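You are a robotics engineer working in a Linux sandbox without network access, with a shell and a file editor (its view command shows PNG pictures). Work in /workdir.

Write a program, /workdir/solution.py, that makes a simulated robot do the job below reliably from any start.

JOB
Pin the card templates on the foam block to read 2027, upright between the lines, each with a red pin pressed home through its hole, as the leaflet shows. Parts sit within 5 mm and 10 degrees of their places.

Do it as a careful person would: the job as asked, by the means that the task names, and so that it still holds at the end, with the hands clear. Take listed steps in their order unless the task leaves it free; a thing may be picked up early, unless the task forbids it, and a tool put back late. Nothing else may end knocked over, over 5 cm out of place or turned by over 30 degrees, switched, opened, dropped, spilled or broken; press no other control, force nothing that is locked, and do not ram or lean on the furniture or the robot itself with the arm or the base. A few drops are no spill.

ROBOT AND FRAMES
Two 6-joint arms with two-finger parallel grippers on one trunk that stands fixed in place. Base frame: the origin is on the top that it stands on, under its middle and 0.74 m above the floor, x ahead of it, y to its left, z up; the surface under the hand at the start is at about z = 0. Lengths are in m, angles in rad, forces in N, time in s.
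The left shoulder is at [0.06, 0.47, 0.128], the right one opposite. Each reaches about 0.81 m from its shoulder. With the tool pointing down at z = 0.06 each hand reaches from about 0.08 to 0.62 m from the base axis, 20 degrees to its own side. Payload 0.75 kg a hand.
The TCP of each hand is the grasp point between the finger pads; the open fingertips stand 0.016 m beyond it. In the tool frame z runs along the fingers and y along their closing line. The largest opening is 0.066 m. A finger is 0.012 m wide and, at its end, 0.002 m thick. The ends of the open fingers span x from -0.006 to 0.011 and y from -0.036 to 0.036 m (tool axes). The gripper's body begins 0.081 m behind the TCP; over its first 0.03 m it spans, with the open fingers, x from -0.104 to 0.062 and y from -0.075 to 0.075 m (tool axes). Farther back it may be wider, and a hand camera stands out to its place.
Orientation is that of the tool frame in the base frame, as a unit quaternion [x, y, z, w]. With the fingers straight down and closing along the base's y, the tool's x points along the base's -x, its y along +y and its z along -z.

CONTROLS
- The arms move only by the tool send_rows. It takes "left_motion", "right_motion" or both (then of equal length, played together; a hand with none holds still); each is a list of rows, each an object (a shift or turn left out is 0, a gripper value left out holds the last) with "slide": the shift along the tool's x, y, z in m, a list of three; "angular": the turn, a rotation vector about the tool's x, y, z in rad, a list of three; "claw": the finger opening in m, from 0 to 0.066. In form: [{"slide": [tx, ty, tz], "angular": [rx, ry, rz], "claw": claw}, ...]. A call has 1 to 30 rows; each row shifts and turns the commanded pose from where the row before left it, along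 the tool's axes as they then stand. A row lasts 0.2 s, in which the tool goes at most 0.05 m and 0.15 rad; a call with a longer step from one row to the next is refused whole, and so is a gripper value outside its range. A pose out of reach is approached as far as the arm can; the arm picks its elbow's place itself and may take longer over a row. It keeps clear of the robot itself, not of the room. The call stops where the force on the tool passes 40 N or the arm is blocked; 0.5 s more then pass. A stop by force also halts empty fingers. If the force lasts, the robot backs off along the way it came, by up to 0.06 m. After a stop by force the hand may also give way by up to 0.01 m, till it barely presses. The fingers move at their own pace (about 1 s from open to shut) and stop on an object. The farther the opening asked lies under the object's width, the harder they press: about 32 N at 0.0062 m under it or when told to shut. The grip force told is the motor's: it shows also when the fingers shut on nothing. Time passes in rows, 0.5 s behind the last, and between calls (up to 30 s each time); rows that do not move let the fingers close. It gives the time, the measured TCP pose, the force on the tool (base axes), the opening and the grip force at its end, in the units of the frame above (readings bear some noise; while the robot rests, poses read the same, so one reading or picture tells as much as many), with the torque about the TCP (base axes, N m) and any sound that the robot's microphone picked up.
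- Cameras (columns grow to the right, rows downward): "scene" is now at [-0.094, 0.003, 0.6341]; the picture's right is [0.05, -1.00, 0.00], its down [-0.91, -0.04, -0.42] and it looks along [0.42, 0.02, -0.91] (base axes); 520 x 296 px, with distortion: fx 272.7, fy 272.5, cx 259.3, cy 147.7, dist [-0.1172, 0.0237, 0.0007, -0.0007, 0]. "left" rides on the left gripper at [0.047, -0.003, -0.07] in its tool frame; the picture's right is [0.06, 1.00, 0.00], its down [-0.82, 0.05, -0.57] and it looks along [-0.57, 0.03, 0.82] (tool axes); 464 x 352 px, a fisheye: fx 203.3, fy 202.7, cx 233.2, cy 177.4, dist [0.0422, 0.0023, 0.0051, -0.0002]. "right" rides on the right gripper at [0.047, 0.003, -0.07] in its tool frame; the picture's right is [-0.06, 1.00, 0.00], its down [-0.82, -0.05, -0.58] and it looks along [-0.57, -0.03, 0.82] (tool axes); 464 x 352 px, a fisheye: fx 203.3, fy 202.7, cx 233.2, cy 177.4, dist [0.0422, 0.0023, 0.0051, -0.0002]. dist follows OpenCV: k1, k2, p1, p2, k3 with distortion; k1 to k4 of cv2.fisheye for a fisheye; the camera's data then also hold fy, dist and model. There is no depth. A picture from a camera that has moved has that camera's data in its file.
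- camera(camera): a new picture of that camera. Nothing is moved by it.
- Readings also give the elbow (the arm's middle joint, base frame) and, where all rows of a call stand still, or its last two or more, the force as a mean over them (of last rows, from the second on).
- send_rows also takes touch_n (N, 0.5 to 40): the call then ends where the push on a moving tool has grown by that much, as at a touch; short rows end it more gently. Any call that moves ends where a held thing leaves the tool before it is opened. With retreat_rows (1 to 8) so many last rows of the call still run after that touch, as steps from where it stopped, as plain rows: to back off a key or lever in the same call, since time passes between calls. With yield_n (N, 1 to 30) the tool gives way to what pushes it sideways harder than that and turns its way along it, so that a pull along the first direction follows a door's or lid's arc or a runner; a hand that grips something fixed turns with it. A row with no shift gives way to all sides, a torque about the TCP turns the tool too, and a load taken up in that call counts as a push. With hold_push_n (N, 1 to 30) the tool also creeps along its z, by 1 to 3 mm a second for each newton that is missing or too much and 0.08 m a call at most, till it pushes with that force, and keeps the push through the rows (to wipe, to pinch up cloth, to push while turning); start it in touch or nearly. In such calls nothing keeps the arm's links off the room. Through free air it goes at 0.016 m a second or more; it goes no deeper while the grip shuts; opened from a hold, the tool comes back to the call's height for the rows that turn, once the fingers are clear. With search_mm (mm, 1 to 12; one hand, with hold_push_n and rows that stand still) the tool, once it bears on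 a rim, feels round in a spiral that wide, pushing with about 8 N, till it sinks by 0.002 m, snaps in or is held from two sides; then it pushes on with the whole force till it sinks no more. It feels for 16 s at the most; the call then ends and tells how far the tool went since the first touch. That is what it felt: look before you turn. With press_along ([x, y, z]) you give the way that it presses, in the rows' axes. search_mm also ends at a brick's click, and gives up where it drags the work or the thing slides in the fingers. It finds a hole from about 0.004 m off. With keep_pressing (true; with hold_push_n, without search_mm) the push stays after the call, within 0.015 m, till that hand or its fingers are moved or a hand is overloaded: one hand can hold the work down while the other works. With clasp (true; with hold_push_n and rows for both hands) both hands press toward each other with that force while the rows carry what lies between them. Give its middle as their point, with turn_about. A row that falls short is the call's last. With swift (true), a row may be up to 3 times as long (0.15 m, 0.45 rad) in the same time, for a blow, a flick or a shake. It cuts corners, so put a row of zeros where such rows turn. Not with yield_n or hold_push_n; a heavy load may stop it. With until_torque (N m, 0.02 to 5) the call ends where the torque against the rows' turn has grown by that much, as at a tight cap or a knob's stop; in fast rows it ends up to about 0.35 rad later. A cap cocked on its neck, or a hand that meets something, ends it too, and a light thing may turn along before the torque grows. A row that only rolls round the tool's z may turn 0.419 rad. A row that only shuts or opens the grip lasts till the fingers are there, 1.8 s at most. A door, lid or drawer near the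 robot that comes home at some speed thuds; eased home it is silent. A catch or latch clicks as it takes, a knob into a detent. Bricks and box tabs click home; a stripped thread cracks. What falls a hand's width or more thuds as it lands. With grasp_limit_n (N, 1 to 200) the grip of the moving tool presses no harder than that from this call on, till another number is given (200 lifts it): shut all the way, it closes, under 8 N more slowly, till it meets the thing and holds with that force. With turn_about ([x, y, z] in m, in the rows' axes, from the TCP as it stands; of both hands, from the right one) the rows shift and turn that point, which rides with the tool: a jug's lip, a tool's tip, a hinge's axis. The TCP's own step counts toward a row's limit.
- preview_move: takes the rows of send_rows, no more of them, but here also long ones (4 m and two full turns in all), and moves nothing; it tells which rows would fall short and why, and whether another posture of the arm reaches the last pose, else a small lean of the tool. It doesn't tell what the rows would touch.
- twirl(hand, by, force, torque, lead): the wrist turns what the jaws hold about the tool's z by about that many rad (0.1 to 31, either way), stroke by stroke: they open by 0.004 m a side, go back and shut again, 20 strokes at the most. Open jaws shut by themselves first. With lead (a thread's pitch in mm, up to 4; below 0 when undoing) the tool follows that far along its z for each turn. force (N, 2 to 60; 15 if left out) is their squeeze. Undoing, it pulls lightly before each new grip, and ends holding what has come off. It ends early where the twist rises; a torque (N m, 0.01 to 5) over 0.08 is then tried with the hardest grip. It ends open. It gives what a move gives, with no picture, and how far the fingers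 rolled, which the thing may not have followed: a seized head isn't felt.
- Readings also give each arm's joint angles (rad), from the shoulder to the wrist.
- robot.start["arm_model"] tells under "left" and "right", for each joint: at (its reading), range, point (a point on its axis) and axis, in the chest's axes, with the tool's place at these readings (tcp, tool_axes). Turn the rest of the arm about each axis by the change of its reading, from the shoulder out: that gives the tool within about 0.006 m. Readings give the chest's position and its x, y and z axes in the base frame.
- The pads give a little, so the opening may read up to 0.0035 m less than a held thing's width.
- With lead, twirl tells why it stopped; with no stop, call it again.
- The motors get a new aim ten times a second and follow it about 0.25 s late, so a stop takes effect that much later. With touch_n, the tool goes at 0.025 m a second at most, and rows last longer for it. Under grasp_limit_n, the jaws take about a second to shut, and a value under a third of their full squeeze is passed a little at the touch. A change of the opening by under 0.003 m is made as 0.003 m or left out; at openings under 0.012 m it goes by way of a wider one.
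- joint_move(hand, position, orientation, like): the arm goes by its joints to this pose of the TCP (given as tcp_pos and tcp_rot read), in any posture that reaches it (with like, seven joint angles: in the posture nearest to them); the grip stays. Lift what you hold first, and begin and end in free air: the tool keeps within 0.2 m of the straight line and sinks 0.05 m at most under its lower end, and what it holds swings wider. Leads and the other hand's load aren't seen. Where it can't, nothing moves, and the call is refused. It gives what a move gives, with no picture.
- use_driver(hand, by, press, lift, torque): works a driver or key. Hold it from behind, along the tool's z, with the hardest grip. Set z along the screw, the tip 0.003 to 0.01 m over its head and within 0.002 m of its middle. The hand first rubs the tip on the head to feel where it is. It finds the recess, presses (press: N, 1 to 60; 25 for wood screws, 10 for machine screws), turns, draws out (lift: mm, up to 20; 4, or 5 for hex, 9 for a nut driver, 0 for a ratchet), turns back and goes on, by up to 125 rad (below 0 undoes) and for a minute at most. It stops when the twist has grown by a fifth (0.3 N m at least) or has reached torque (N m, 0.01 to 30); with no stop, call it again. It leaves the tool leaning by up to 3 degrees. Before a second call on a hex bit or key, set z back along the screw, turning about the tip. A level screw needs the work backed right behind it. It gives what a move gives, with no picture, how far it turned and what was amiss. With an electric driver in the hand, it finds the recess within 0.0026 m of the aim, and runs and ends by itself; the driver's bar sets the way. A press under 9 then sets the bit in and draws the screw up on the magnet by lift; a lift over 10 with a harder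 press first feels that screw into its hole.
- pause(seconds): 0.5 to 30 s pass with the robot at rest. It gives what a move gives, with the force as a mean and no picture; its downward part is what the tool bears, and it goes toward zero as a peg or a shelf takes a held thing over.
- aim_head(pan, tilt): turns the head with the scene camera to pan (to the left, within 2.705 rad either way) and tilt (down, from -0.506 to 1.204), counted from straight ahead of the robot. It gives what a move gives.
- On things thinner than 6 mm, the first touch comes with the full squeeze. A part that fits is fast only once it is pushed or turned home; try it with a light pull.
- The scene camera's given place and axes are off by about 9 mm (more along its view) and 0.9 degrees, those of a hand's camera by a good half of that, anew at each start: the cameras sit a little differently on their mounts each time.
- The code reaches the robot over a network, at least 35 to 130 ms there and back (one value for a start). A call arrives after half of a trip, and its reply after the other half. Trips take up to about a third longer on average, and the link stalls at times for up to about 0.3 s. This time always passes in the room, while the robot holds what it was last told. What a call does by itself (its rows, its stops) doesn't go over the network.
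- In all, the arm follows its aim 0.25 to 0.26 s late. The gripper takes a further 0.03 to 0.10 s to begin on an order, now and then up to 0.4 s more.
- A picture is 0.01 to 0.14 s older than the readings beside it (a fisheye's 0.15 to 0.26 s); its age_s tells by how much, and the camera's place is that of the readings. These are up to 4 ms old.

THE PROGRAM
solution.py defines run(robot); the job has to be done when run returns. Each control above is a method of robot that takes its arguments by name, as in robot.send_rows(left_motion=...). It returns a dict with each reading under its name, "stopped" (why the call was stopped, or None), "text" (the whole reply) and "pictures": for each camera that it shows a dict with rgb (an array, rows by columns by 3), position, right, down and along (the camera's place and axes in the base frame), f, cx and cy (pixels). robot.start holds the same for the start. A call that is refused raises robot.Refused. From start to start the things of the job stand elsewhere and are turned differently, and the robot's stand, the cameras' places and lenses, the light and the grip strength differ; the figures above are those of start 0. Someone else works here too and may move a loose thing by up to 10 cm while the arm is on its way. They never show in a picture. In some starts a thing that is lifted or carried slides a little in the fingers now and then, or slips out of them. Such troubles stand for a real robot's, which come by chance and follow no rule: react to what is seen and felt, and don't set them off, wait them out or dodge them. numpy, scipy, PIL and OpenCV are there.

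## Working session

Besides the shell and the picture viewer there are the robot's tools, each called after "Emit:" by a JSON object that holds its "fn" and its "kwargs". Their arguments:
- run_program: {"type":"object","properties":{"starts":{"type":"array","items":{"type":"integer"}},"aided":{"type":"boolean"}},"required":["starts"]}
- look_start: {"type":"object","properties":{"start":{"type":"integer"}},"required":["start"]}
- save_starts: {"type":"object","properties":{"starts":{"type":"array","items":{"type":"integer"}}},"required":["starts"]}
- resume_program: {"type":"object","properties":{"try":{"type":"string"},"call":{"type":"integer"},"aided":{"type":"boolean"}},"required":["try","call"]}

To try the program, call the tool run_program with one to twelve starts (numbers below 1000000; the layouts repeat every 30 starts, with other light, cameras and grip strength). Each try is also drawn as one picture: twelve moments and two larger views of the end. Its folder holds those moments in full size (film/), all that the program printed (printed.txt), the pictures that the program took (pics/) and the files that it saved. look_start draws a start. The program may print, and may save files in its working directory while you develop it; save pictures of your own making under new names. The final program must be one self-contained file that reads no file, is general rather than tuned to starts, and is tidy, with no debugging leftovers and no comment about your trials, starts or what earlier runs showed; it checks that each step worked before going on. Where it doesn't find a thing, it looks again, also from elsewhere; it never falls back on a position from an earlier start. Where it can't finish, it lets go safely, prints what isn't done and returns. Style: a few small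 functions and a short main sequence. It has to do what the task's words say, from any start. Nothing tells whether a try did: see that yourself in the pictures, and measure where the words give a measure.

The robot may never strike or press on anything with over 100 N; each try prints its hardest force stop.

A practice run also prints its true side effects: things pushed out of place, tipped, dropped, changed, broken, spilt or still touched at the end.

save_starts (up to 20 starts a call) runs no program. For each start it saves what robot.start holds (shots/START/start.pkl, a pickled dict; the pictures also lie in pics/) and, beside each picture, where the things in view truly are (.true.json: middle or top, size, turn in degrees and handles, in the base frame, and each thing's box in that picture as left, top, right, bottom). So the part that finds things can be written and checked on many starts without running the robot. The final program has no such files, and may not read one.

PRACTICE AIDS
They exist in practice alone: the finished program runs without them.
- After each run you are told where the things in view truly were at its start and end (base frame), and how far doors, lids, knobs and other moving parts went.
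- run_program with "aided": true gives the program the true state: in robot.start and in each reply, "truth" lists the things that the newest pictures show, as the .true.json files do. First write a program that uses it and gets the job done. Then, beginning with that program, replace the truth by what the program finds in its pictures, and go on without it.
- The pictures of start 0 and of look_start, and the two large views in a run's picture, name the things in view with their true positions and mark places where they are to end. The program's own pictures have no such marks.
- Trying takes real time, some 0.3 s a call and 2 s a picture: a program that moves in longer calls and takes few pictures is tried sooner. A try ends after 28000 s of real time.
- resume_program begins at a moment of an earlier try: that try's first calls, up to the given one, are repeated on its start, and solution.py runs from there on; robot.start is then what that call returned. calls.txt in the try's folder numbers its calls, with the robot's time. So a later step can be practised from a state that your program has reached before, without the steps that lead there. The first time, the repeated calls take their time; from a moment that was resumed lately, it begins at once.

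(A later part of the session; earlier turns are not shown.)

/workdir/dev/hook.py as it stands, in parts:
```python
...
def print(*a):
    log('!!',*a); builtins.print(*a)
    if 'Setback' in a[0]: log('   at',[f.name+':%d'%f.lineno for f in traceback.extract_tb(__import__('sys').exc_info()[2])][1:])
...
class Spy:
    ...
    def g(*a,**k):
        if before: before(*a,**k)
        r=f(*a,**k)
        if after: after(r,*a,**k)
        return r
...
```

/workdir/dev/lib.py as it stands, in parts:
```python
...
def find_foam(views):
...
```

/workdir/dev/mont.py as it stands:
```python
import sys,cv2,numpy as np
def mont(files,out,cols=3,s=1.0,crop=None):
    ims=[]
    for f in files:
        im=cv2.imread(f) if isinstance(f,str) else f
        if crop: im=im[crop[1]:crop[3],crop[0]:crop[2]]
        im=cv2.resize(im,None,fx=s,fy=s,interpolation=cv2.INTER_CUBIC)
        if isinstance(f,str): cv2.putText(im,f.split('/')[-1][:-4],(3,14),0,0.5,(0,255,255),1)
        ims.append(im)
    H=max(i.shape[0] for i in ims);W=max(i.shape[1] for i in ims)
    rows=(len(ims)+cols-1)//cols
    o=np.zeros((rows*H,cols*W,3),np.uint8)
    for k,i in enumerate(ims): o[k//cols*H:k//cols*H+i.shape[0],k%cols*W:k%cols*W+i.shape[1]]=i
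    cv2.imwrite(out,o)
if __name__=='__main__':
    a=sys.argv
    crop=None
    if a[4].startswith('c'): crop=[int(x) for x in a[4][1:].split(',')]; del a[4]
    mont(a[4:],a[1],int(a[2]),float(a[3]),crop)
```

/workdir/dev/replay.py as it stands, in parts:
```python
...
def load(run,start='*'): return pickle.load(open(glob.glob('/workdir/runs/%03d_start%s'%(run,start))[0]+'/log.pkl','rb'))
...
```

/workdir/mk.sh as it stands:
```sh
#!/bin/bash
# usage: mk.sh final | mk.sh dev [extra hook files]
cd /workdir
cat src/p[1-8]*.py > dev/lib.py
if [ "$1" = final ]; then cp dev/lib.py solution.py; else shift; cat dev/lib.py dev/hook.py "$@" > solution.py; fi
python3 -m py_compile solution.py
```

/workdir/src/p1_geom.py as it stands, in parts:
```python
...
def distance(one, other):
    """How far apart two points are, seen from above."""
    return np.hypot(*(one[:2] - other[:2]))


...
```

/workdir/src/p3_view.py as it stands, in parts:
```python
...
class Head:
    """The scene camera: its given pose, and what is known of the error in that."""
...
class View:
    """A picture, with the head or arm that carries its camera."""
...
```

```bash
cd /workdir/dev && head -c 700 ../shots/1000/pics/000_scene.true.json; echo; cat > m1.py <<'E'
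from replay import *
import json
rows=[]
for n in range(1000,1080):
    s=pickle.load(open(f'../shots/{n}/start.pkl','rb')); r=dict(n=n,elbow=min(s['right_joint angles'][3],s['left_joint angles'][3]))
    T=json.load(open(f'../shots/{n}/pics/000_scene.true.json')); T=T if isinstance(T,list) else T.get('things',T)
    b=[t for t in T if 'block' in t['name']]
    p=s['pictures']['scene']; v=View(p,Head(p))
    try: f=find_foam([v]); r['head']=distance(f[:3,3],1000*np.array(b[0]['centre']))
    except Exception: r['head']=np.nan
    for c in ('scene','left','right'):
        im=s['pictures'][c]['rgb'].astype('float32'); g=im.mean(2); sm=cv2.GaussianBlur(im,(0,0),1.5)
        w=sm.reshape(-1,3)[np.argsort(sm.min(2).ravel())[-800:]].mean(0)
        red=np.sort((sm[...,0]-1.7*sm[...,1]).ravel())[-20]
        res=np.abs(g-cv2.medianBlur(g,3)); noise=res[res<8].mean()
        g1=np.hypot(*np.gradient(cv2.GaussianBlur(g,(0,0),0.5))); g2=np.hypot(*np.gradient(cv2.GaussianBlur(g,(0,0),2)))
        r.update({c[0]+'W':w.mean(),c[0]+'RB':w[0]-w[2],c[0]+'RG':w[0]-w[1],c[0]+'red':red,c[0]+'noise':noise,c[0]+'sharp':np.percentile(g1,99.5)/np.percentile(g2,99.5),c[0]+'mean':g.mean()})
    rows.append(r)
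for k in rows[0]:
    if k=='n': continue
    o=sorted([r for r in rows if np.isfinite(r[k])],key=lambda r:r[k]); f=lambda r:'%d:%.3g'%(r['n'],r[k])
    print('%7s'%k,len(o),' '.join(map(f,o[:3])),'| med %.3g |'%o[len(o)//2][k],' '.join(map(f,o[-3:])))
E
python3 m1.py
```

```text
{"time_s": 0.0, "things": [{"name": "punched card two", "centre": [0.345, 0.082, 0.019], "size": [0.046, 0.059, 0.002], "yaw": -90.0, "tilt": 0, "foot_top_z": [0.018, 0.02], "box": [183, 122, 201, 142]}, {"name": "punched card nought", "centre": [0.241, 0.082, 0.019], "size": [0.045, 0.058, 0.002], "yaw": -90.0, "tilt": 0, "foot_top_z": [0.018, 0.02], "box": [186, 155, 205, 176]}, {"name": "punched card two", "centre": [0.241, 0.158, 0.019], "size": [0.046, 0.059, 0.002], "yaw": -90.0, "tilt": 0, "foot_top_z": [0.018, 0.02], "box": [156, 160, 175, 183]}, {"name": "punched card seven", "centre": [0.345, 0.158, 0.019], "size": [0.046, 0.058, 0.002], "yaw": -90.0, "tilt": 0, "foot_top_z": [0.01
  elbow 80 1058:0.248 1030:0.264 1018:0.265 | med 1.02 | 1060:1.4 1068:1.4 1078:1.43
   head 80 1021:1.69 1043:1.87 1007:1.92 | med 9.38 | 1027:18.3 1064:19.3 1026:21.1
     sW 80 1035:200 1045:202 1075:208 | med 244 | 1055:255 1046:255 1048:255
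    sRB 80 1052:-31.6 1065:-18.7 1031:-16.8 | med -0.605 | 1070:19.3 1071:20.2 1063:27
    sRG 80 1052:-22.2 1031:-16.6 1014:-13.2 | med -0.972 | 1060:7.5 1002:10.7 1063:14.2
   sred 80 1052:15.8 1031:21.6 1067:21.8 | med 46.5 | 1059:70.9 1053:71.3 1063:74.7
 snoise 80 1043:0.474 1014:0.543 1038:0.544 | med 0.855 | 1050:1.34 1029:1.41 1052:1.44
 ssharp 80 1043:2 1065:2.09 1026:2.15 | med 2.46 | 1047:2.84 1076:2.85 1073:2.88
  smean 80 1045:91.6 1021:91.8 1035:92 | med 114 | 1032:137 1037:137 1048:144
     lW 80 1021:180 1013:188 1035:189 | med 229 | 1019:255 1037:255 1038:255
    lRB 80 1044:-21 1045:-16.2 1018:-15.5 | med 8.49 | 1009:30.7 1078:45.6 1035:56
    lRG 80 1079:-11.9 1044:-11.7 1041:-11.2 | med 0.0129 | 1064:12.3 1078:22.8 1035:32.6
   lred 80 1038:0.207 1036:0.219 1068:0.263 | med 30.7 | 1030:78.9 1000:80.7 1001:86.3
 lnoise 80 1056:0.391 1000:0.402 1074:0.404 | med 0.763 | 1028:1.34 1013:1.39 1043:1.41
 lsharp 80 1052:1.68 1000:1.78 1023:1.8 | med 2.28 | 1043:2.86 1070:2.88 1017:3.03
  lmean 80 1013:73.5 1021:76 1065:76.4 | med 95.7 | 1048:119 1038:122 1037:122
     rW 80 1004:173 1070:177 1033:182 | med 225 | 1059:255 1018:255 1079:255
    rRB 80 1015:-16.7 1072:-14.9 1032:-8.19 | med 5.61 | 1009:46.7 1068:53.5 1039:54.3
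    rRG 80 1072:-9.42 1043:-8.99 1015:-8.98 | med 0.103 | 1068:18.6 1009:19.8 1039:27.6
   rred 80 1078:0.223 1022:0.243 1054:0.252 | med 60.2 | 1071:93 1011:94.2 1059:118
 rnoise 80 1054:0.356 1045:0.393 1078:0.404 | med 0.781 | 1071:1.28 1028:1.3 1015:1.31
 rsharp 80 1016:1.63 1045:1.69 1054:1.73 | med 2.26 | 1007:2.82 1008:2.87 1069:2.91
  rmean 80 1004:62.6 1013:74.4 1021:74.7 | med 95.7 | 1056:125 1078:130 1018:131
```

```bash
cd /workdir && ./mk.sh dev
```

```text
(no output)
```

Emit:
{"fn": "run_program", "kwargs": {"starts": [119,1052,1031,1063,1058,1044,1035,1013,1016,1004,1038,1072]}}

```text
start 119: the program ran to its end; ended at 504 s after 371 calls; force stops 0; side effects: none; picture: runs/037_start119/film.png
truly, at the start (base frame, m): punched card two middle [0.345, 0.232, 0.019], turned -90.0 degrees; punched card nought middle [0.241, 0.232, 0.019], turned -90.0 degrees; punched card two middle [0.241, 0.308, 0.019], turned -90.0 degrees; punched card seven middle [0.345, 0.308, 0.019], turned -90.0 degrees; red push pin middle [0.253, -0.136, 0.029], turned -90.0 degrees; red push pin middle [0.253, -0.164, 0.029], turned -90.0 degrees; red push pin middle [0.253, -0.192, 0.029], turned -90.0 degrees; red push pin middle [0.253, -0.22, 0.029], turned -90.0 degrees; ruled foam block middle [0.231, 0.05, 0.032], turned -90.0 degrees; template work board middle [0.293, 0.05, 0.014], turned -90.0 degrees; template leaflet middle [0.573, -0.053, 0.133], turned -90.0 degrees
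truly, at the end (base frame, m): punched card two middle [0.231, 0.143, 0.054], turned -90.0 degrees; punched card nought middle [0.23, 0.08, 0.054], turned -89.0 degrees; punched card two middle [0.23, 0.019, 0.054], turned -89.0 degrees; punched card seven middle [0.23, -0.044, 0.054], turned -88.0 degrees; red push pin middle [0.23, -0.05, 0.056], turned -102.0 degrees; red push pin middle [0.224, 0.018, 0.056], turned -103.0 degrees; red push pin middle [0.252, 0.081, 0.056], turned -118.0 degrees; red push pin middle [0.224, 0.144, 0.056], turned -149.0 degrees; ruled foam block middle [0.23, 0.049, 0.032], turned -90.0 degrees; template work board middle [0.293, 0.05, 0.014], turned -90.0 degrees
All four digits are pinned upright.

start 1052: the program ran to its end; ended at 544 s after 368 calls; force stops 0; side effects: none; picture: runs/037_start1052/film.png
truly, at the start (base frame, m): punched card two middle [0.345, 0.082, 0.019], turned -90.0 degrees; punched card nought middle [0.241, 0.082, 0.019], turned -90.0 degrees; punched card two middle [0.241, 0.158, 0.019], turned -90.0 degrees; punched card seven middle [0.345, 0.158, 0.019], turned -90.0 degrees; red push pin middle [0.253, -0.286, 0.029], turned -90.0 degrees; red push pin middle [0.253, -0.314, 0.029], turned -90.0 degrees; red push pin middle [0.253, -0.342, 0.029], turned -90.0 degrees; red push pin middle [0.253, -0.37, 0.029], turned -90.0 degrees; ruled foam block middle [0.231, -0.1, 0.032], turned -90.0 degrees; template work board middle [0.293, -0.1, 0.014], turned -90.0 degrees; template leaflet middle [0.553, -0.076, 0.133], turned -93.0 degrees
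truly, at the end (base frame, m): punched card two middle [0.23, -0.006, 0.054], turned -89.0 degrees; punched card nought middle [0.229, -0.07, 0.054], turned -88.0 degrees; punched card two middle [0.23, -0.132, 0.054], turned -90.0 degrees; punched card seven middle [0.23, -0.195, 0.054], turned -90.0 degrees; red push pin middle [0.23, -0.2, 0.056], turned -102.0 degrees; red push pin middle [0.224, -0.132, 0.056], turned -101.0 degrees; red push pin middle [0.252, -0.069, 0.056], turned -101.0 degrees; red push pin middle [0.224, -0.006, 0.056], turned -101.0 degrees; ruled foam block middle [0.23, -0.101, 0.032], turned -90.0 degrees; template work board middle [0.293, -0.1, 0.014], turned -90.0 degrees; template leaflet middle [0.553, -0.076, 0.133], turned -93.0 degrees
All four digits are pinned upright.

start 1031: the program ran to its end; ended at 688 s after 435 calls; force stops 0; side effects: none; picture: runs/037_start1031/film.png
truly, at the start (base frame, m): punched card two middle [0.245, 0.132, 0.019], turned -90.0 degrees; punched card nought middle [0.141, 0.132, 0.019], turned -90.0 degrees; punched card two middle [0.141, 0.208, 0.019], turned -90.0 degrees; punched card seven middle [0.245, 0.208, 0.019], turned -90.0 degrees; red push pin middle [0.153, -0.236, 0.029], turned -90.0 degrees; red push pin middle [0.153, -0.264, 0.029], turned -90.0 degrees; red push pin middle [0.153, -0.292, 0.029], turned -90.0 degrees; red push pin middle [0.153, -0.32, 0.029], turned -90.0 degrees; template work board middle [0.193, -0.05, 0.014], turned -90.0 degrees; ruled foam block middle [0.131, -0.05, 0.032], turned -90.0 degrees; template leaflet middle [0.458, -0.123, 0.133], turned -90.0 degrees
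truly, at the end (base frame, m): punched card two middle [0.131, 0.043, 0.054], turned -89.0 degrees; punched card nought middle [0.13, -0.021, 0.054], turned -88.0 degrees; punched card two middle [0.131, -0.083, 0.054], turned -91.0 degrees; punched card seven middle [0.13, -0.144, 0.054], turned -90.0 degrees; red push pin middle [0.13, -0.15, 0.056], turned -101.0 degrees; red push pin middle [0.124, -0.082, 0.056], turned -102.0 degrees; red push pin middle [0.152, -0.019, 0.056], turned -101.0 degrees; red push pin middle [0.124, 0.044, 0.056], turned -101.0 degrees; template leaflet middle [0.458, -0.123, 0.133], turned -90.0 degrees; template work board middle [0.193, -0.05, 0.014], turned -90.0 degrees; ruled foam block middle [0.13, -0.051, 0.032], turned -90.0 degrees
Setback with 2 digits pinned: the left hand fell short of its aim.
All four digits are pinned upright.

start 1063: the program ran to its end; ended at 614 s after 412 calls; force stops 0; side effects: none; picture: runs/037_start1063/film.png
truly, at the start (base frame, m): punched card two middle [0.245, 0.182, 0.019], turned -90.0 degrees; punched card nought middle [0.141, 0.182, 0.019], turned -90.0 degrees; punched card two middle [0.141, 0.258, 0.019], turned -90.0 degrees; punched card seven middle [0.245, 0.258, 0.019], turned -90.0 degrees; red push pin middle [0.153, -0.186, 0.029], turned -90.0 degrees; red push pin middle [0.153, -0.214, 0.029], turned -90.0 degrees; red push pin middle [0.153, -0.242, 0.029], turned -90.0 degrees; red push pin middle [0.153, -0.27, 0.029], turned -90.0 degrees; template leaflet middle [0.45, -0.016, 0.133], turned -88.0 degrees; template work board middle [0.193, 0.0, 0.014], turned -90.0 degrees; ruled foam block middle [0.131, 0.0, 0.032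], turned -90.0 degrees
truly, at the end (base frame, m): punched card two middle [0.131, 0.093, 0.054], turned -92.0 degrees; punched card nought middle [0.131, 0.03, 0.054], turned -89.0 degrees; punched card two middle [0.131, -0.032, 0.054], turned -89.0 degrees; punched card seven middle [0.132, -0.095, 0.054], turned -91.0 degrees; red push pin middle [0.131, -0.1, 0.056], turned -109.0 degrees; red push pin middle [0.125, -0.032, 0.056], turned -103.0 degrees; red push pin middle [0.153, 0.031, 0.056], turned -103.0 degrees; red push pin middle [0.125, 0.094, 0.056], turned -104.0 degrees; template work board middle [0.193, 0.0, 0.014], turned -90.0 degrees; ruled foam block middle [0.131, 0.0, 0.032], turned -90.0 degrees; template leaflet middle [0.45, -0.016, 0.133], turned -88.0 degrees
Setback with 3 digits pinned: the slot is beyond the left hand's reach.
All four digits are pinned upright.

start 1058: the program ran to its end; ended at 1810 s after 1037 calls; force stops 0; side effects: none; picture: runs/037_start1058/film.png
truly, at the start (base frame, m): punched card two middle [0.245, 0.132, 0.019], turned -90.0 degrees; punched card nought middle [0.141, 0.132, 0.019], turned -90.0 degrees; punched card two middle [0.141, 0.208, 0.019], turned -90.0 degrees; punched card seven middle [0.245, 0.208, 0.019], turned -90.0 degrees; red push pin middle [0.153, -0.236, 0.029], turned -90.0 degrees; red push pin middle [0.153, -0.264, 0.029], turned -90.0 degrees; red push pin middle [0.153, -0.292, 0.029], turned -90.0 degrees; red push pin middle [0.153, -0.32, 0.029], turned -90.0 degrees; template leaflet middle [0.474, -0.048, 0.133], turned -93.0 degrees; template work board middle [0.193, -0.05, 0.014], turned -90.0 degrees; ruled foam block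 middle [0.131, -0.05, 0.032], turned -90.0 degrees
truly, at the end (base frame, m): punched card two middle [0.132, 0.044, 0.054], turned -89.0 degrees; punched card nought middle [0.132, -0.019, 0.054], turned -88.0 degrees; punched card two middle [0.132, -0.082, 0.054], turned -91.0 degrees; punched card seven middle [0.231, -0.056, 0.012], turned 80.0 degrees; red push pin middle [0.153, -0.236, 0.029], turned -90.0 degrees; red push pin middle [0.125, -0.082, 0.056], turned -102.0 degrees; red push pin middle [0.153, -0.019, 0.056], turned -101.0 degrees; red push pin middle [0.125, 0.044, 0.056], turned -109.0 degrees; ruled foam block middle [0.131, -0.051, 0.032], turned -90.0 degrees; template work board middle [0.193, -0.05, 0.014], turned -90.0 degrees; template leaflet middle [0.474, -0.048, 0.133], turned -93.0 degrees
Setback with 2 digits pinned: the left hand fell short of its aim.
Setback with 3 digits pinned: stopped in row 2 (right hand): the held thing left the tool; the commanded pose is now the measured one.
Setback with 3 digits pinned: no loose 7 is in sight.
Setback with 3 digits pinned: no loose 7 is in sight.
Setback with 3 digits pinned: no loose 7 is in sight.
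Setback with 3 digits pinned: no loose 7 is in sight.
Setback with 3 digits pinned: no loose 7 is in sight.
Setback with 3 digits pinned: no hand can get to the 7.
Setback with 3 digits pinned: no loose 7 is in sight.
Not done: the digits 7 are not pinned.

start 1044: the program ran to its end; ended at 512 s after 359 calls; force stops 0; side effects: none; picture: runs/037_start1044/film.png
truly, at the start (base frame, m): punched card two middle [0.245, 0.232, 0.019], turned -90.0 degrees; punched card nought middle [0.141, 0.232, 0.019], turned -90.0 degrees; punched card two middle [0.141, 0.308, 0.019], turned -90.0 degrees; punched card seven middle [0.245, 0.308, 0.019], turned -90.0 degrees; red push pin middle [0.153, -0.136, 0.029], turned -90.0 degrees; red push pin middle [0.153, -0.164, 0.029], turned -90.0 degrees; red push pin middle [0.153, -0.192, 0.029], turned -90.0 degrees; red push pin middle [0.153, -0.22, 0.029], turned -90.0 degrees; template leaflet middle [0.471, 0.048, 0.133], turned -91.0 degrees; template work board middle [0.193, 0.05, 0.014], turned -90.0 degrees; ruled foam block middle [0.131, 0.05, 0.032], turned -90.0 degrees
truly, at the end (base frame, m): punched card two middle [0.131, 0.144, 0.054], turned -90.0 degrees; punched card nought middle [0.131, 0.079, 0.054], turned -87.0 degrees; punched card two middle [0.131, 0.018, 0.054], turned -89.0 degrees; punched card seven middle [0.13, -0.045, 0.054], turned -89.0 degrees; red push pin middle [0.131, -0.05, 0.056], turned -101.0 degrees; red push pin middle [0.125, 0.018, 0.056], turned -101.0 degrees; red push pin middle [0.153, 0.081, 0.056], turned -104.0 degrees; red push pin middle [0.125, 0.144, 0.056], turned -118.0 degrees; ruled foam block middle [0.131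, 0.049, 0.032], turned -90.0 degrees; template work board middle [0.193, 0.05, 0.014], turned -90.0 degrees; template leaflet middle [0.471, 0.048, 0.133], turned -91.0 degrees
All four digits are pinned upright.

start 1035: the program ran to its end; ended at 591 s after 399 calls; force stops 0; side effects: none; picture: runs/037_start1035/film.png
truly, at the start (base frame, m): punched card two middle [0.295, 0.182, 0.019], turned -90.0 degrees; punched card nought middle [0.191, 0.182, 0.019], turned -90.0 degrees; punched card two middle [0.191, 0.258, 0.019], turned -90.0 degrees; punched card seven middle [0.295, 0.258, 0.019], turned -90.0 degrees; red push pin middle [0.203, -0.186, 0.029], turned -90.0 degrees; red push pin middle [0.203, -0.214, 0.029], turned -90.0 degrees; red push pin middle [0.203, -0.242, 0.029], turned -90.0 degrees; red push pin middle [0.203, -0.27, 0.029], turned -90.0 degrees; template leaflet middle [0.509, -0.053, 0.133], turned -86.0 degrees; template work board middle [0.243, 0.0, 0.014], turned -90.0 degrees; ruled foam block middle [0.181, 0.0, 0.032], turned -90.0 degrees
truly, at the end (base frame, m): punched card two middle [0.18, 0.093, 0.054], turned -89.0 degrees; punched card nought middle [0.18, 0.029, 0.054], turned -88.0 degrees; punched card two middle [0.18, -0.032, 0.054], turned -89.0 degrees; punched card seven middle [0.18, -0.096, 0.054], turned -90.0 degrees; red push pin middle [0.18, -0.1, 0.056], turned -101.0 degrees; red push pin middle [0.174, -0.032, 0.056], turned -101.0 degrees; red push pin middle [0.202, 0.031, 0.056], turned -101.0 degrees; red push pin middle [0.174, 0.094, 0.056], turned -102.0 degrees; ruled foam block middle [0.18, -0.001, 0.032], turned -90.0 degrees; template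 work board middle [0.243, 0.0, 0.014], turned -90.0 degrees; template leaflet middle [0.509, -0.053, 0.133], turned -86.0 degrees
All four digits are pinned upright.

start 1013: the program ran to its end; ended at 527 s after 374 calls; force stops 0; side effects: none; picture: runs/037_start1013/film.png
truly, at the start (base frame, m): punched card two middle [0.245, 0.232, 0.019], turned -90.0 degrees; punched card nought middle [0.141, 0.232, 0.019], turned -90.0 degrees; punched card two middle [0.141, 0.308, 0.019], turned -90.0 degrees; punched card seven middle [0.245, 0.308, 0.019], turned -90.0 degrees; red push pin middle [0.153, -0.136, 0.029], turned -90.0 degrees; red push pin middle [0.153, -0.164, 0.029], turned -90.0 degrees; red push pin middle [0.153, -0.192, 0.029], turned -90.0 degrees; red push pin middle [0.153, -0.22, 0.029], turned -90.0 degrees; template work board middle [0.193, 0.05, 0.014], turned -90.0 degrees; ruled foam block middle [0.131, 0.05, 0.032], turned -90.0 degrees; template leaflet middle [0.472, 0.154, 0.133], turned -88.0 degrees
truly, at the end (base frame, m): punched card two middle [0.132, 0.144, 0.054], turned -89.0 degrees; punched card nought middle [0.131, 0.08, 0.054], turned -89.0 degrees; punched card two middle [0.131, 0.018, 0.054], turned -90.0 degrees; punched card seven middle [0.132, -0.044, 0.054], turned -88.0 degrees; red push pin middle [0.131, -0.05, 0.056], turned -102.0 degrees; red push pin middle [0.125, 0.018, 0.056], turned -103.0 degrees; red push pin middle [0.153, 0.081, 0.056], turned -109.0 degrees; red push pin middle [0.126, 0.144, 0.056], turned -103.0 degrees; template leaflet middle [0.472, 0.154, 0.133], turned -88.0 degrees; ruled foam block middle [0.131, 0.05, 0.032], turned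 -90.0 degrees; template work board middle [0.193, 0.05, 0.014], turned -90.0 degrees
All four digits are pinned upright.

start 1016: the program ran to its end; ended at 525 s after 374 calls; force stops 0; side effects: none; picture: runs/037_start1016/film.png
truly, at the start (base frame, m): punched card two middle [0.345, 0.282, 0.019], turned -90.0 degrees; punched card nought middle [0.241, 0.282, 0.019], turned -90.0 degrees; punched card two middle [0.241, 0.358, 0.019], turned -90.0 degrees; punched card seven middle [0.345, 0.358, 0.019], turned -90.0 degrees; red push pin middle [0.253, -0.086, 0.029], turned -90.0 degrees; red push pin middle [0.253, -0.114, 0.029], turned -90.0 degrees; red push pin middle [0.253, -0.142, 0.029], turned -90.0 degrees; red push pin middle [0.253, -0.17, 0.029], turned -90.0 degrees; ruled foam block middle [0.231, 0.1, 0.032], turned -90.0 degrees; template work board middle [0.293, 0.1, 0.014], turned -90.0 degrees; template leaflet middle [0.571, 0.173, 0.133], turned -91.0 degrees
truly, at the end (base frame, m): punched card two middle [0.231, 0.193, 0.054], turned -89.0 degrees; punched card nought middle [0.23, 0.13, 0.054], turned -89.0 degrees; punched card two middle [0.23, 0.068, 0.054], turned -90.0 degrees; punched card seven middle [0.23, 0.006, 0.054], turned -89.0 degrees; red push pin middle [0.231, 0.0, 0.056], turned -101.0 degrees; red push pin middle [0.225, 0.068, 0.056], turned -102.0 degrees; red push pin middle [0.253, 0.131, 0.056], turned -131.0 degrees; red push pin middle [0.224, 0.194, 0.056], turned -145.0 degrees; ruled foam block middle [0.231, 0.099, 0.032], turned -90.0 degrees; template work board middle [0.293, 0.1, 0.014], turned -90.0 degrees; template leaflet middle [0.571, 0.173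, 0.133], turned -91.0 degrees
All four digits are pinned upright.

start 1004: the program ran to its end; ended at 515 s after 363 calls; force stops 0; side effects: none; picture: runs/037_start1004/film.png
truly, at the start (base frame, m): punched card two middle [0.245, 0.182, 0.019], turned -90.0 degrees; punched card nought middle [0.141, 0.182, 0.019], turned -90.0 degrees; punched card two middle [0.141, 0.258, 0.019], turned -90.0 degrees; punched card seven middle [0.245, 0.258, 0.019], turned -90.0 degrees; red push pin middle [0.153, -0.186, 0.029], turned -90.0 degrees; red push pin middle [0.153, -0.214, 0.029], turned -90.0 degrees; red push pin middle [0.153, -0.242, 0.029], turned -90.0 degrees; red push pin middle [0.153, -0.27, 0.029], turned -90.0 degrees; template leaflet middle [0.461, 0.06, 0.133], turned -85.0 degrees; template work board middle [0.193, 0.0, 0.014], turned -90.0 degrees; ruled foam block middle [0.131, 0.0, 0.032], turned -90.0 degrees
truly, at the end (base frame, m): punched card two middle [0.131, 0.093, 0.054], turned -89.0 degrees; punched card nought middle [0.131, 0.03, 0.054], turned -88.0 degrees; punched card two middle [0.132, -0.033, 0.054], turned -89.0 degrees; punched card seven middle [0.13, -0.095, 0.054], turned -88.0 degrees; red push pin middle [0.131, -0.1, 0.056], turned -124.0 degrees; red push pin middle [0.125, -0.032, 0.056], turned -103.0 degrees; red push pin middle [0.153, 0.031, 0.056], turned -102.0 degrees; red push pin middle [0.125, 0.094, 0.056], turned -104.0 degrees; template leaflet middle [0.461, 0.06, 0.133], turned -85.0 degrees; template work board middle [0.193, 0.0, 0.014], turned -90.0 degrees; ruled foam block middle [0.131, -0.001, 0.032], turned -90.0 degrees
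All four digits are pinned upright.

start 1038: the program ran to its end; ended at 540 s after 391 calls; force stops 0; side effects: none; picture: runs/037_start1038/film.png
truly, at the start (base frame, m): punched card two middle [0.245, 0.232, 0.019], turned -90.0 degrees; punched card nought middle [0.141, 0.232, 0.019], turned -90.0 degrees; punched card two middle [0.141, 0.308, 0.019], turned -90.0 degrees; punched card seven middle [0.245, 0.308, 0.019], turned -90.0 degrees; red push pin middle [0.153, -0.136, 0.029], turned -90.0 degrees; red push pin middle [0.153, -0.164, 0.029], turned -90.0 degrees; red push pin middle [0.153, -0.192, 0.029], turned -90.0 degrees; red push pin middle [0.153, -0.22, 0.029], turned -90.0 degrees; template leaflet middle [0.458, 0.035, 0.133], turned -91.0 degrees; template work board middle [0.193, 0.05, 0.014], turned -90.0 degrees; ruled foam block middle [0.131, 0.05, 0.032], turned -90.0 degrees
truly, at the end (base frame, m): punched card two middle [0.132, 0.144, 0.054], turned -90.0 degrees; punched card nought middle [0.131, 0.08, 0.054], turned -88.0 degrees; punched card two middle [0.131, 0.018, 0.054], turned -89.0 degrees; punched card seven middle [0.131, -0.045, 0.054], turned -89.0 degrees; red push pin middle [0.131, -0.05, 0.056], turned -101.0 degrees; red push pin middle [0.125, 0.018, 0.056], turned -101.0 degrees; red push pin middle [0.153, 0.081, 0.056], turned -101.0 degrees; red push pin middle [0.125, 0.144, 0.056], turned -111.0 degrees; ruled foam block middle [0.131, 0.049, 0.032], turned -90.0 degrees; template work board middle [0.193, 0.05, 0.014], turned -90.0 degrees; template leaflet middle [0.458, 0.035, 0.133], turned -91.0 degrees
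All four digits are pinned upright.

start 1072: the program ran to its end; ended at 505 s after 363 calls; force stops 0; side effects: none; picture: runs/037_start1072/film.png
truly, at the start (base frame, m): punched card two middle [0.295, 0.182, 0.019], turned -90.0 degrees; punched card nought middle [0.191, 0.182, 0.019], turned -90.0 degrees; punched card two middle [0.191, 0.258, 0.019], turned -90.0 degrees; punched card seven middle [0.295, 0.258, 0.019], turned -90.0 degrees; red push pin middle [0.203, -0.186, 0.029], turned -90.0 degrees; red push pin middle [0.203, -0.214, 0.029], turned -90.0 degrees; red push pin middle [0.203, -0.242, 0.029], turned -90.0 degrees; red push pin middle [0.203, -0.27, 0.029], turned -90.0 degrees; template leaflet middle [0.515, 0.026, 0.133], turned -92.0 degrees; template work board middle [0.243, 0.0, 0.014], turned -90.0 degrees; ruled foam block middle [0.181, 0.0, 0.032], turned -90.0 degrees
truly, at the end (base frame, m): punched card two middle [0.181, 0.094, 0.054], turned -89.0 degrees; punched card nought middle [0.18, 0.029, 0.054], turned -87.0 degrees; punched card two middle [0.18, -0.033, 0.054], turned -89.0 degrees; punched card seven middle [0.181, -0.094, 0.054], turned -89.0 degrees; red push pin middle [0.181, -0.1, 0.056], turned -101.0 degrees; red push pin middle [0.174, -0.032, 0.056], turned -118.0 degrees; red push pin middle [0.202, 0.031, 0.056], turned -111.0 degrees; red push pin middle [0.174, 0.094, 0.056], turned -126.0 degrees; ruled foam block middle [0.18, -0.001, 0.032], turned -90.0 degrees; template work board middle [0.243, 0.0, 0.014], turned -90.0 degrees; template leaflet middle [0.515, 0.026, 0.133], turned -92.0 degrees
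All four digits are pinned upright.
```

```bash
cd /workdir; grep -v "^    v" runs/037_start1058/log.txt | awk '/SLOT 2/{f=1} f' | cut -c1-230 | head -60; grep -n -B12 -A14 "left the tool" runs/037_start1058/log.txt | head -44 | cut -c1-150
```

```text
SLOT 2 call 180 t 261
  found card (10.9 257.3 -34.9 | -0.0 0.0 -0.4)
  pick left 2 w 14 h89 l19 call 188
  miss [-0.7 -1.   2. ] F [-2.3  4.1 10.6]
  grip 13.5 8.7
  inhand shift (-0.5 1.9 -0.7 | -0.9 0.7 -10.0) 12.6
  place tilt 12 h100 l20 call 202
  #205 left hand out of reach, approached as far as the arm can: row 17 (row 17: the arm would meet the robot's body; short by 0.007 m and 0.0 rad)
!! Setback with 2 digits pinned: the left hand fell short of its aim.
   at ['work:1289', 'g:1370', 'lay_card:1052', 'g:1370', 'place_card:1019', 'travel:653', 'drive:631', 'send:1360', 'send:622']
  set_down left 2 (100.0 0.0 -42.0 | 0.0 0.0 0.0) call 205
SLOT 2 call 221 t 338
  found card (98.8 -4.0 -42.0 | 0.0 0.0 -1.2)
  pick right 2 w 14 h-45 l20 call 227
  miss [-0.   0.8  2. ] F [0.6 0.8 4.7]
  grip 13.2 9.8
  place tilt 0 h-44 l19 call 242
 RESULT card 2 [0.5 0.1] yaw -1.0 True
  found Pin (21.4 -214.8 -39.5 | 0.0 0.0 -0.4)
  pick right Pin w 11.5 h-25 l29 call 263
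  miss [-0.1  0.1 -0. ] F [0.8 0.  1.5]
  grip 11.1 22.9
  two-view (-2.0 -0.1 -0.9 | -0.2 -0.2 -0.0) tip [-1.9  3.  10.2] tilt 0.7 []
  two-view (0.1 0.5 0.1 | 1.2 -0.1 0.0) tip [0.  0.9 5.4] tilt 0.7 []
  two-view (0.1 -0.1 -0.0 | -0.3 -0.1 -0.0) tip [0.8 0.4 3.4] tilt 0.7 []
  push h-34 l29 [ 0.9 -0.1 -0.6] 3:[ 0.7 -0.2 -2.3]3 6:-5.8/3 8:-8.0/6 10:-13.1/7* 11:-17.1/8 0:[  0.9   0.  -16.4]8 True
 RESULT pin 2 [  0.2   0.1 -12.4] m 0.91
SLOT 3 call 303 t 454
  found card (113.0 254.6 -35.0 | 0.0 0.0 -0.2)
  pick left 7 w 14 h90 l20 call 311
  miss [ 0.5 -0.1  1.4] F [ 0.8 -1.4  2.5]
  grip 13.5 8.5
  set_down left 7 (100.0 0.0 -42.0 | 0.0 0.0 -0.0) call 325
  found card (103.2 -1.9 -42.0 | 0.0 0.0 -0.4)
  pick right 7 w 14 h90 l9 call 341
  miss [-0.5  0.9  1.9] F [0.  3.4 8.6]
  grip 13.5 9.0
  place tilt 0 h90 l7 call 357
  #359 stopped in row 2 (right hand): the held thing left the tool; the commanded pose is now the measured one
!! Setback with 3 digits pinned: stopped in row 2 (right hand): the held thing left the tool; the commanded pose is now the measured one.
   at ['work:1289', 'g:1370', 'lay_card:1052', 'g:1370', 'place_card:1019', 'travel:651', 'drive:631', 'send:1360', 'send:622']
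SLOT 3 call 370 t 586
!! Setback with 3 digits pinned: no loose 7 is in sight.
   at ['work:1289', 'g:1370', 'lay_card:1040', 'g:1370', 'find_card:1008']
SLOT 3 call 466 t 758
!! Setback with 3 digits pinned: no loose 7 is in sight.
   at ['work:1289', 'g:1370', 'lay_card:1040', 'g:1370', 'find_card:1008']
SLOT 3 call 585 t 975
!! Setback with 3 digits pinned: no loose 7 is in sight.
   at ['work:1289', 'g:1370', 'lay_card:1040', 'g:1370', 'find_card:1008']
SLOT 3 call 678 t 1150
!! Setback with 3 digits pinned: no loose 7 is in sight.
   at ['work:1289', 'g:1370', 'lay_card:1040', 'g:1370', 'find_card:1008']
SLOT 3 call 767 t 1314
!! Setback with 3 digits pinned: no loose 7 is in sight.
   at ['work:1289', 'g:1370', 'lay_card:1040', 'g:1370', 'find_card:1008']
SLOT 3 call 868 t 1498
  found card (27.5 -133.6 -33.3 | -39.7 -2.9 17.8)
!! Setback with 3 digits pinned: no hand can get to the 7.
   at ['work:1289', 'g:1370', 'lay_card:1047', 'lift:954', 'take:948', 'choose:817']
291-    v108 l 7 m=1.00 (241.9 -58.8 10.3 | -0.2 0.2 0.0) cam [0. 0. 0.] [0. 0. 0.]
292-    v108 l 7 m=1.00 (243.4 -55.8 11.0 | 0.0 0.0 0.0) cam [ 0.3 -0.2 -0. ] [1.  2.3 1. ]
293-  found card (103.2 -1.9 -42.0 | 0.0 0.0 -0.4)
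294-  pick right 7 w 14 h90 l9 call 341
295-    v109 r 7 m=1.00 (243.7 -55.4 11.0 | 0.0 0.0 0.6) cam [-0.3 -0.5 -0.2] [ 0.4 -1.8  1.6]
296-    v110 r 7 m=1.00 (243.8 -55.1 11.1 | -0.0 0.0 0.6) cam [ 0.1  0.  -0. ] [-0.  -0.2 -0.2]
297-    v111 r 7 m=1.00 (243.8 -54.6 11.2 | -0.0 0.0 0.6) cam [ 0.2 -0.1 -0. ] [ 0.1 -0.1  0.2]
298-    v112 r 7 m=0.99 (244.0 -54.6 11.2 | -0.0 0.0 0.6) cam [-0.  -0.1  0. ] [-0.2 -0.  -0. ]
299-  miss [-0.5  0.9  1.9] F [0.  3.4 8.6]
300-  grip 13.5 9.0
301-    v113 r 7 m=1.00 (243.7 -56.4 25.4 | -1.9 0.7 0.2) cam [0. 0. 0.] [0. 0. 0.]
302-  place tilt 0 h90 l7 call 357
303:  #359 stopped in row 2 (right hand): the held thing left the tool; the commanded pose is now the measured one
304:!! Setback with 3 digits pinned: stopped in row 2 (right hand): the held thing left the tool; the commanded pose is now the measured one.
305-   at ['work:1289', 'g:1370', 'lay_card:1052', 'g:1370', 'place_card:1019', 'travel:651', 'drive:631', 'send:1360', 'send:622']
306-    v114 h Foam m=0.98 (140.3 -54.8 53.0 | -0.0 -0.0 0.4) cam [ 0.1  0.7 -0. ] [ 2.2 -0.2  4.4]
307-    v115 r Foam m=1.00 (140.3 -54.8 53.0 | -0.0 -0.0 0.4) cam [ 2.2 -1.7  1.6] [ 3.5  5.6 -0.2]
308-    v116 l Foam m=1.00 (140.3 -54.8 53.0 | -0.0 -0.0 0.4) cam [0.4 2.3 3.6] [ 8.7 -1.5 -5.9]
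309-SLOT 3 call 370 t 586
310-    v117 h Foam m=0.97 (140.3 -54.8 53.0 | -0.0 -0.0 0.4) cam [ 0.1  0.7 -0. ] [ 2.  -0.3  4.3]
311-    v118 r 7 m=0.63 NONE (255.4 -72.5 11.0 | 0.0 0.0 108.0) cam [0. 0. 0.] [0. 0. 0.]
312-    v118 r 7 m=0.53 NONE (237.4 -51.5 11.0 | 0.0 0.0 36.0) cam [0. 0. 0.] [0. 0. 0.]
313-    v119 h Foam m=0.97 (140.3 -54.8 53.0 | -0.0 -0.0 0.4) cam [-0.3  0.8  0. ] [ 3.2 -3.3  4.1]
314-    v120 r 7 m=0.64 NONE (254.9 -72.1 11.0 | 0.0 0.0 108.0) cam [0. 0. 0.] [0. 0. 0.]
315-    v120 r 7 m=0.54 NONE (237.9 -51.1 11.0 | 0.0 0.0 36.0) cam [0. 0. 0.] [0. 0. 0.]
316-    v121 l Foam m=1.00 (140.3 -54.8 53.0 | -0.0 -0.0 0.4) cam [ 0.3 -0.5 -0.6] [-1.  -0.2  2.1]
317-    v121 l Foam m=1.00 (140.3 -54.8 53.0 | -0.0 -0.0 0.4) cam [ 0.1 -0.2 -0. ] [-0.3 -0.1  0.3]
318-    v121 l 7 m=0.39 NONE (123.9 50.2 53.0 | 0.0 0.0 -72.0) cam [0. 0. 0.] [0. 0. 0.]
```

```bash
cd /workdir/dev && python3 mont.py /tmp/a.png 2 0.55 ../runs/037_start1058/v112.jpg ../runs/037_start1058/v113.jpg ../runs/037_start1058/v117.jpg ../runs/037_start1058/v118.jpg; sed -n 352,362p ../runs/037_start1058/calls.txt
```

```text
352 549.4 s camera
353 550.6 s send_rows
354 550.6 s camera
355 552.5 s send_rows
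356 554.5 s send_rows
357 554.6 s camera
358 555.8 s send_rows
359 557.7 s send_rows
360 559.1 s send_rows
361 561.5 s send_rows
362 568.1 s send_rows
```

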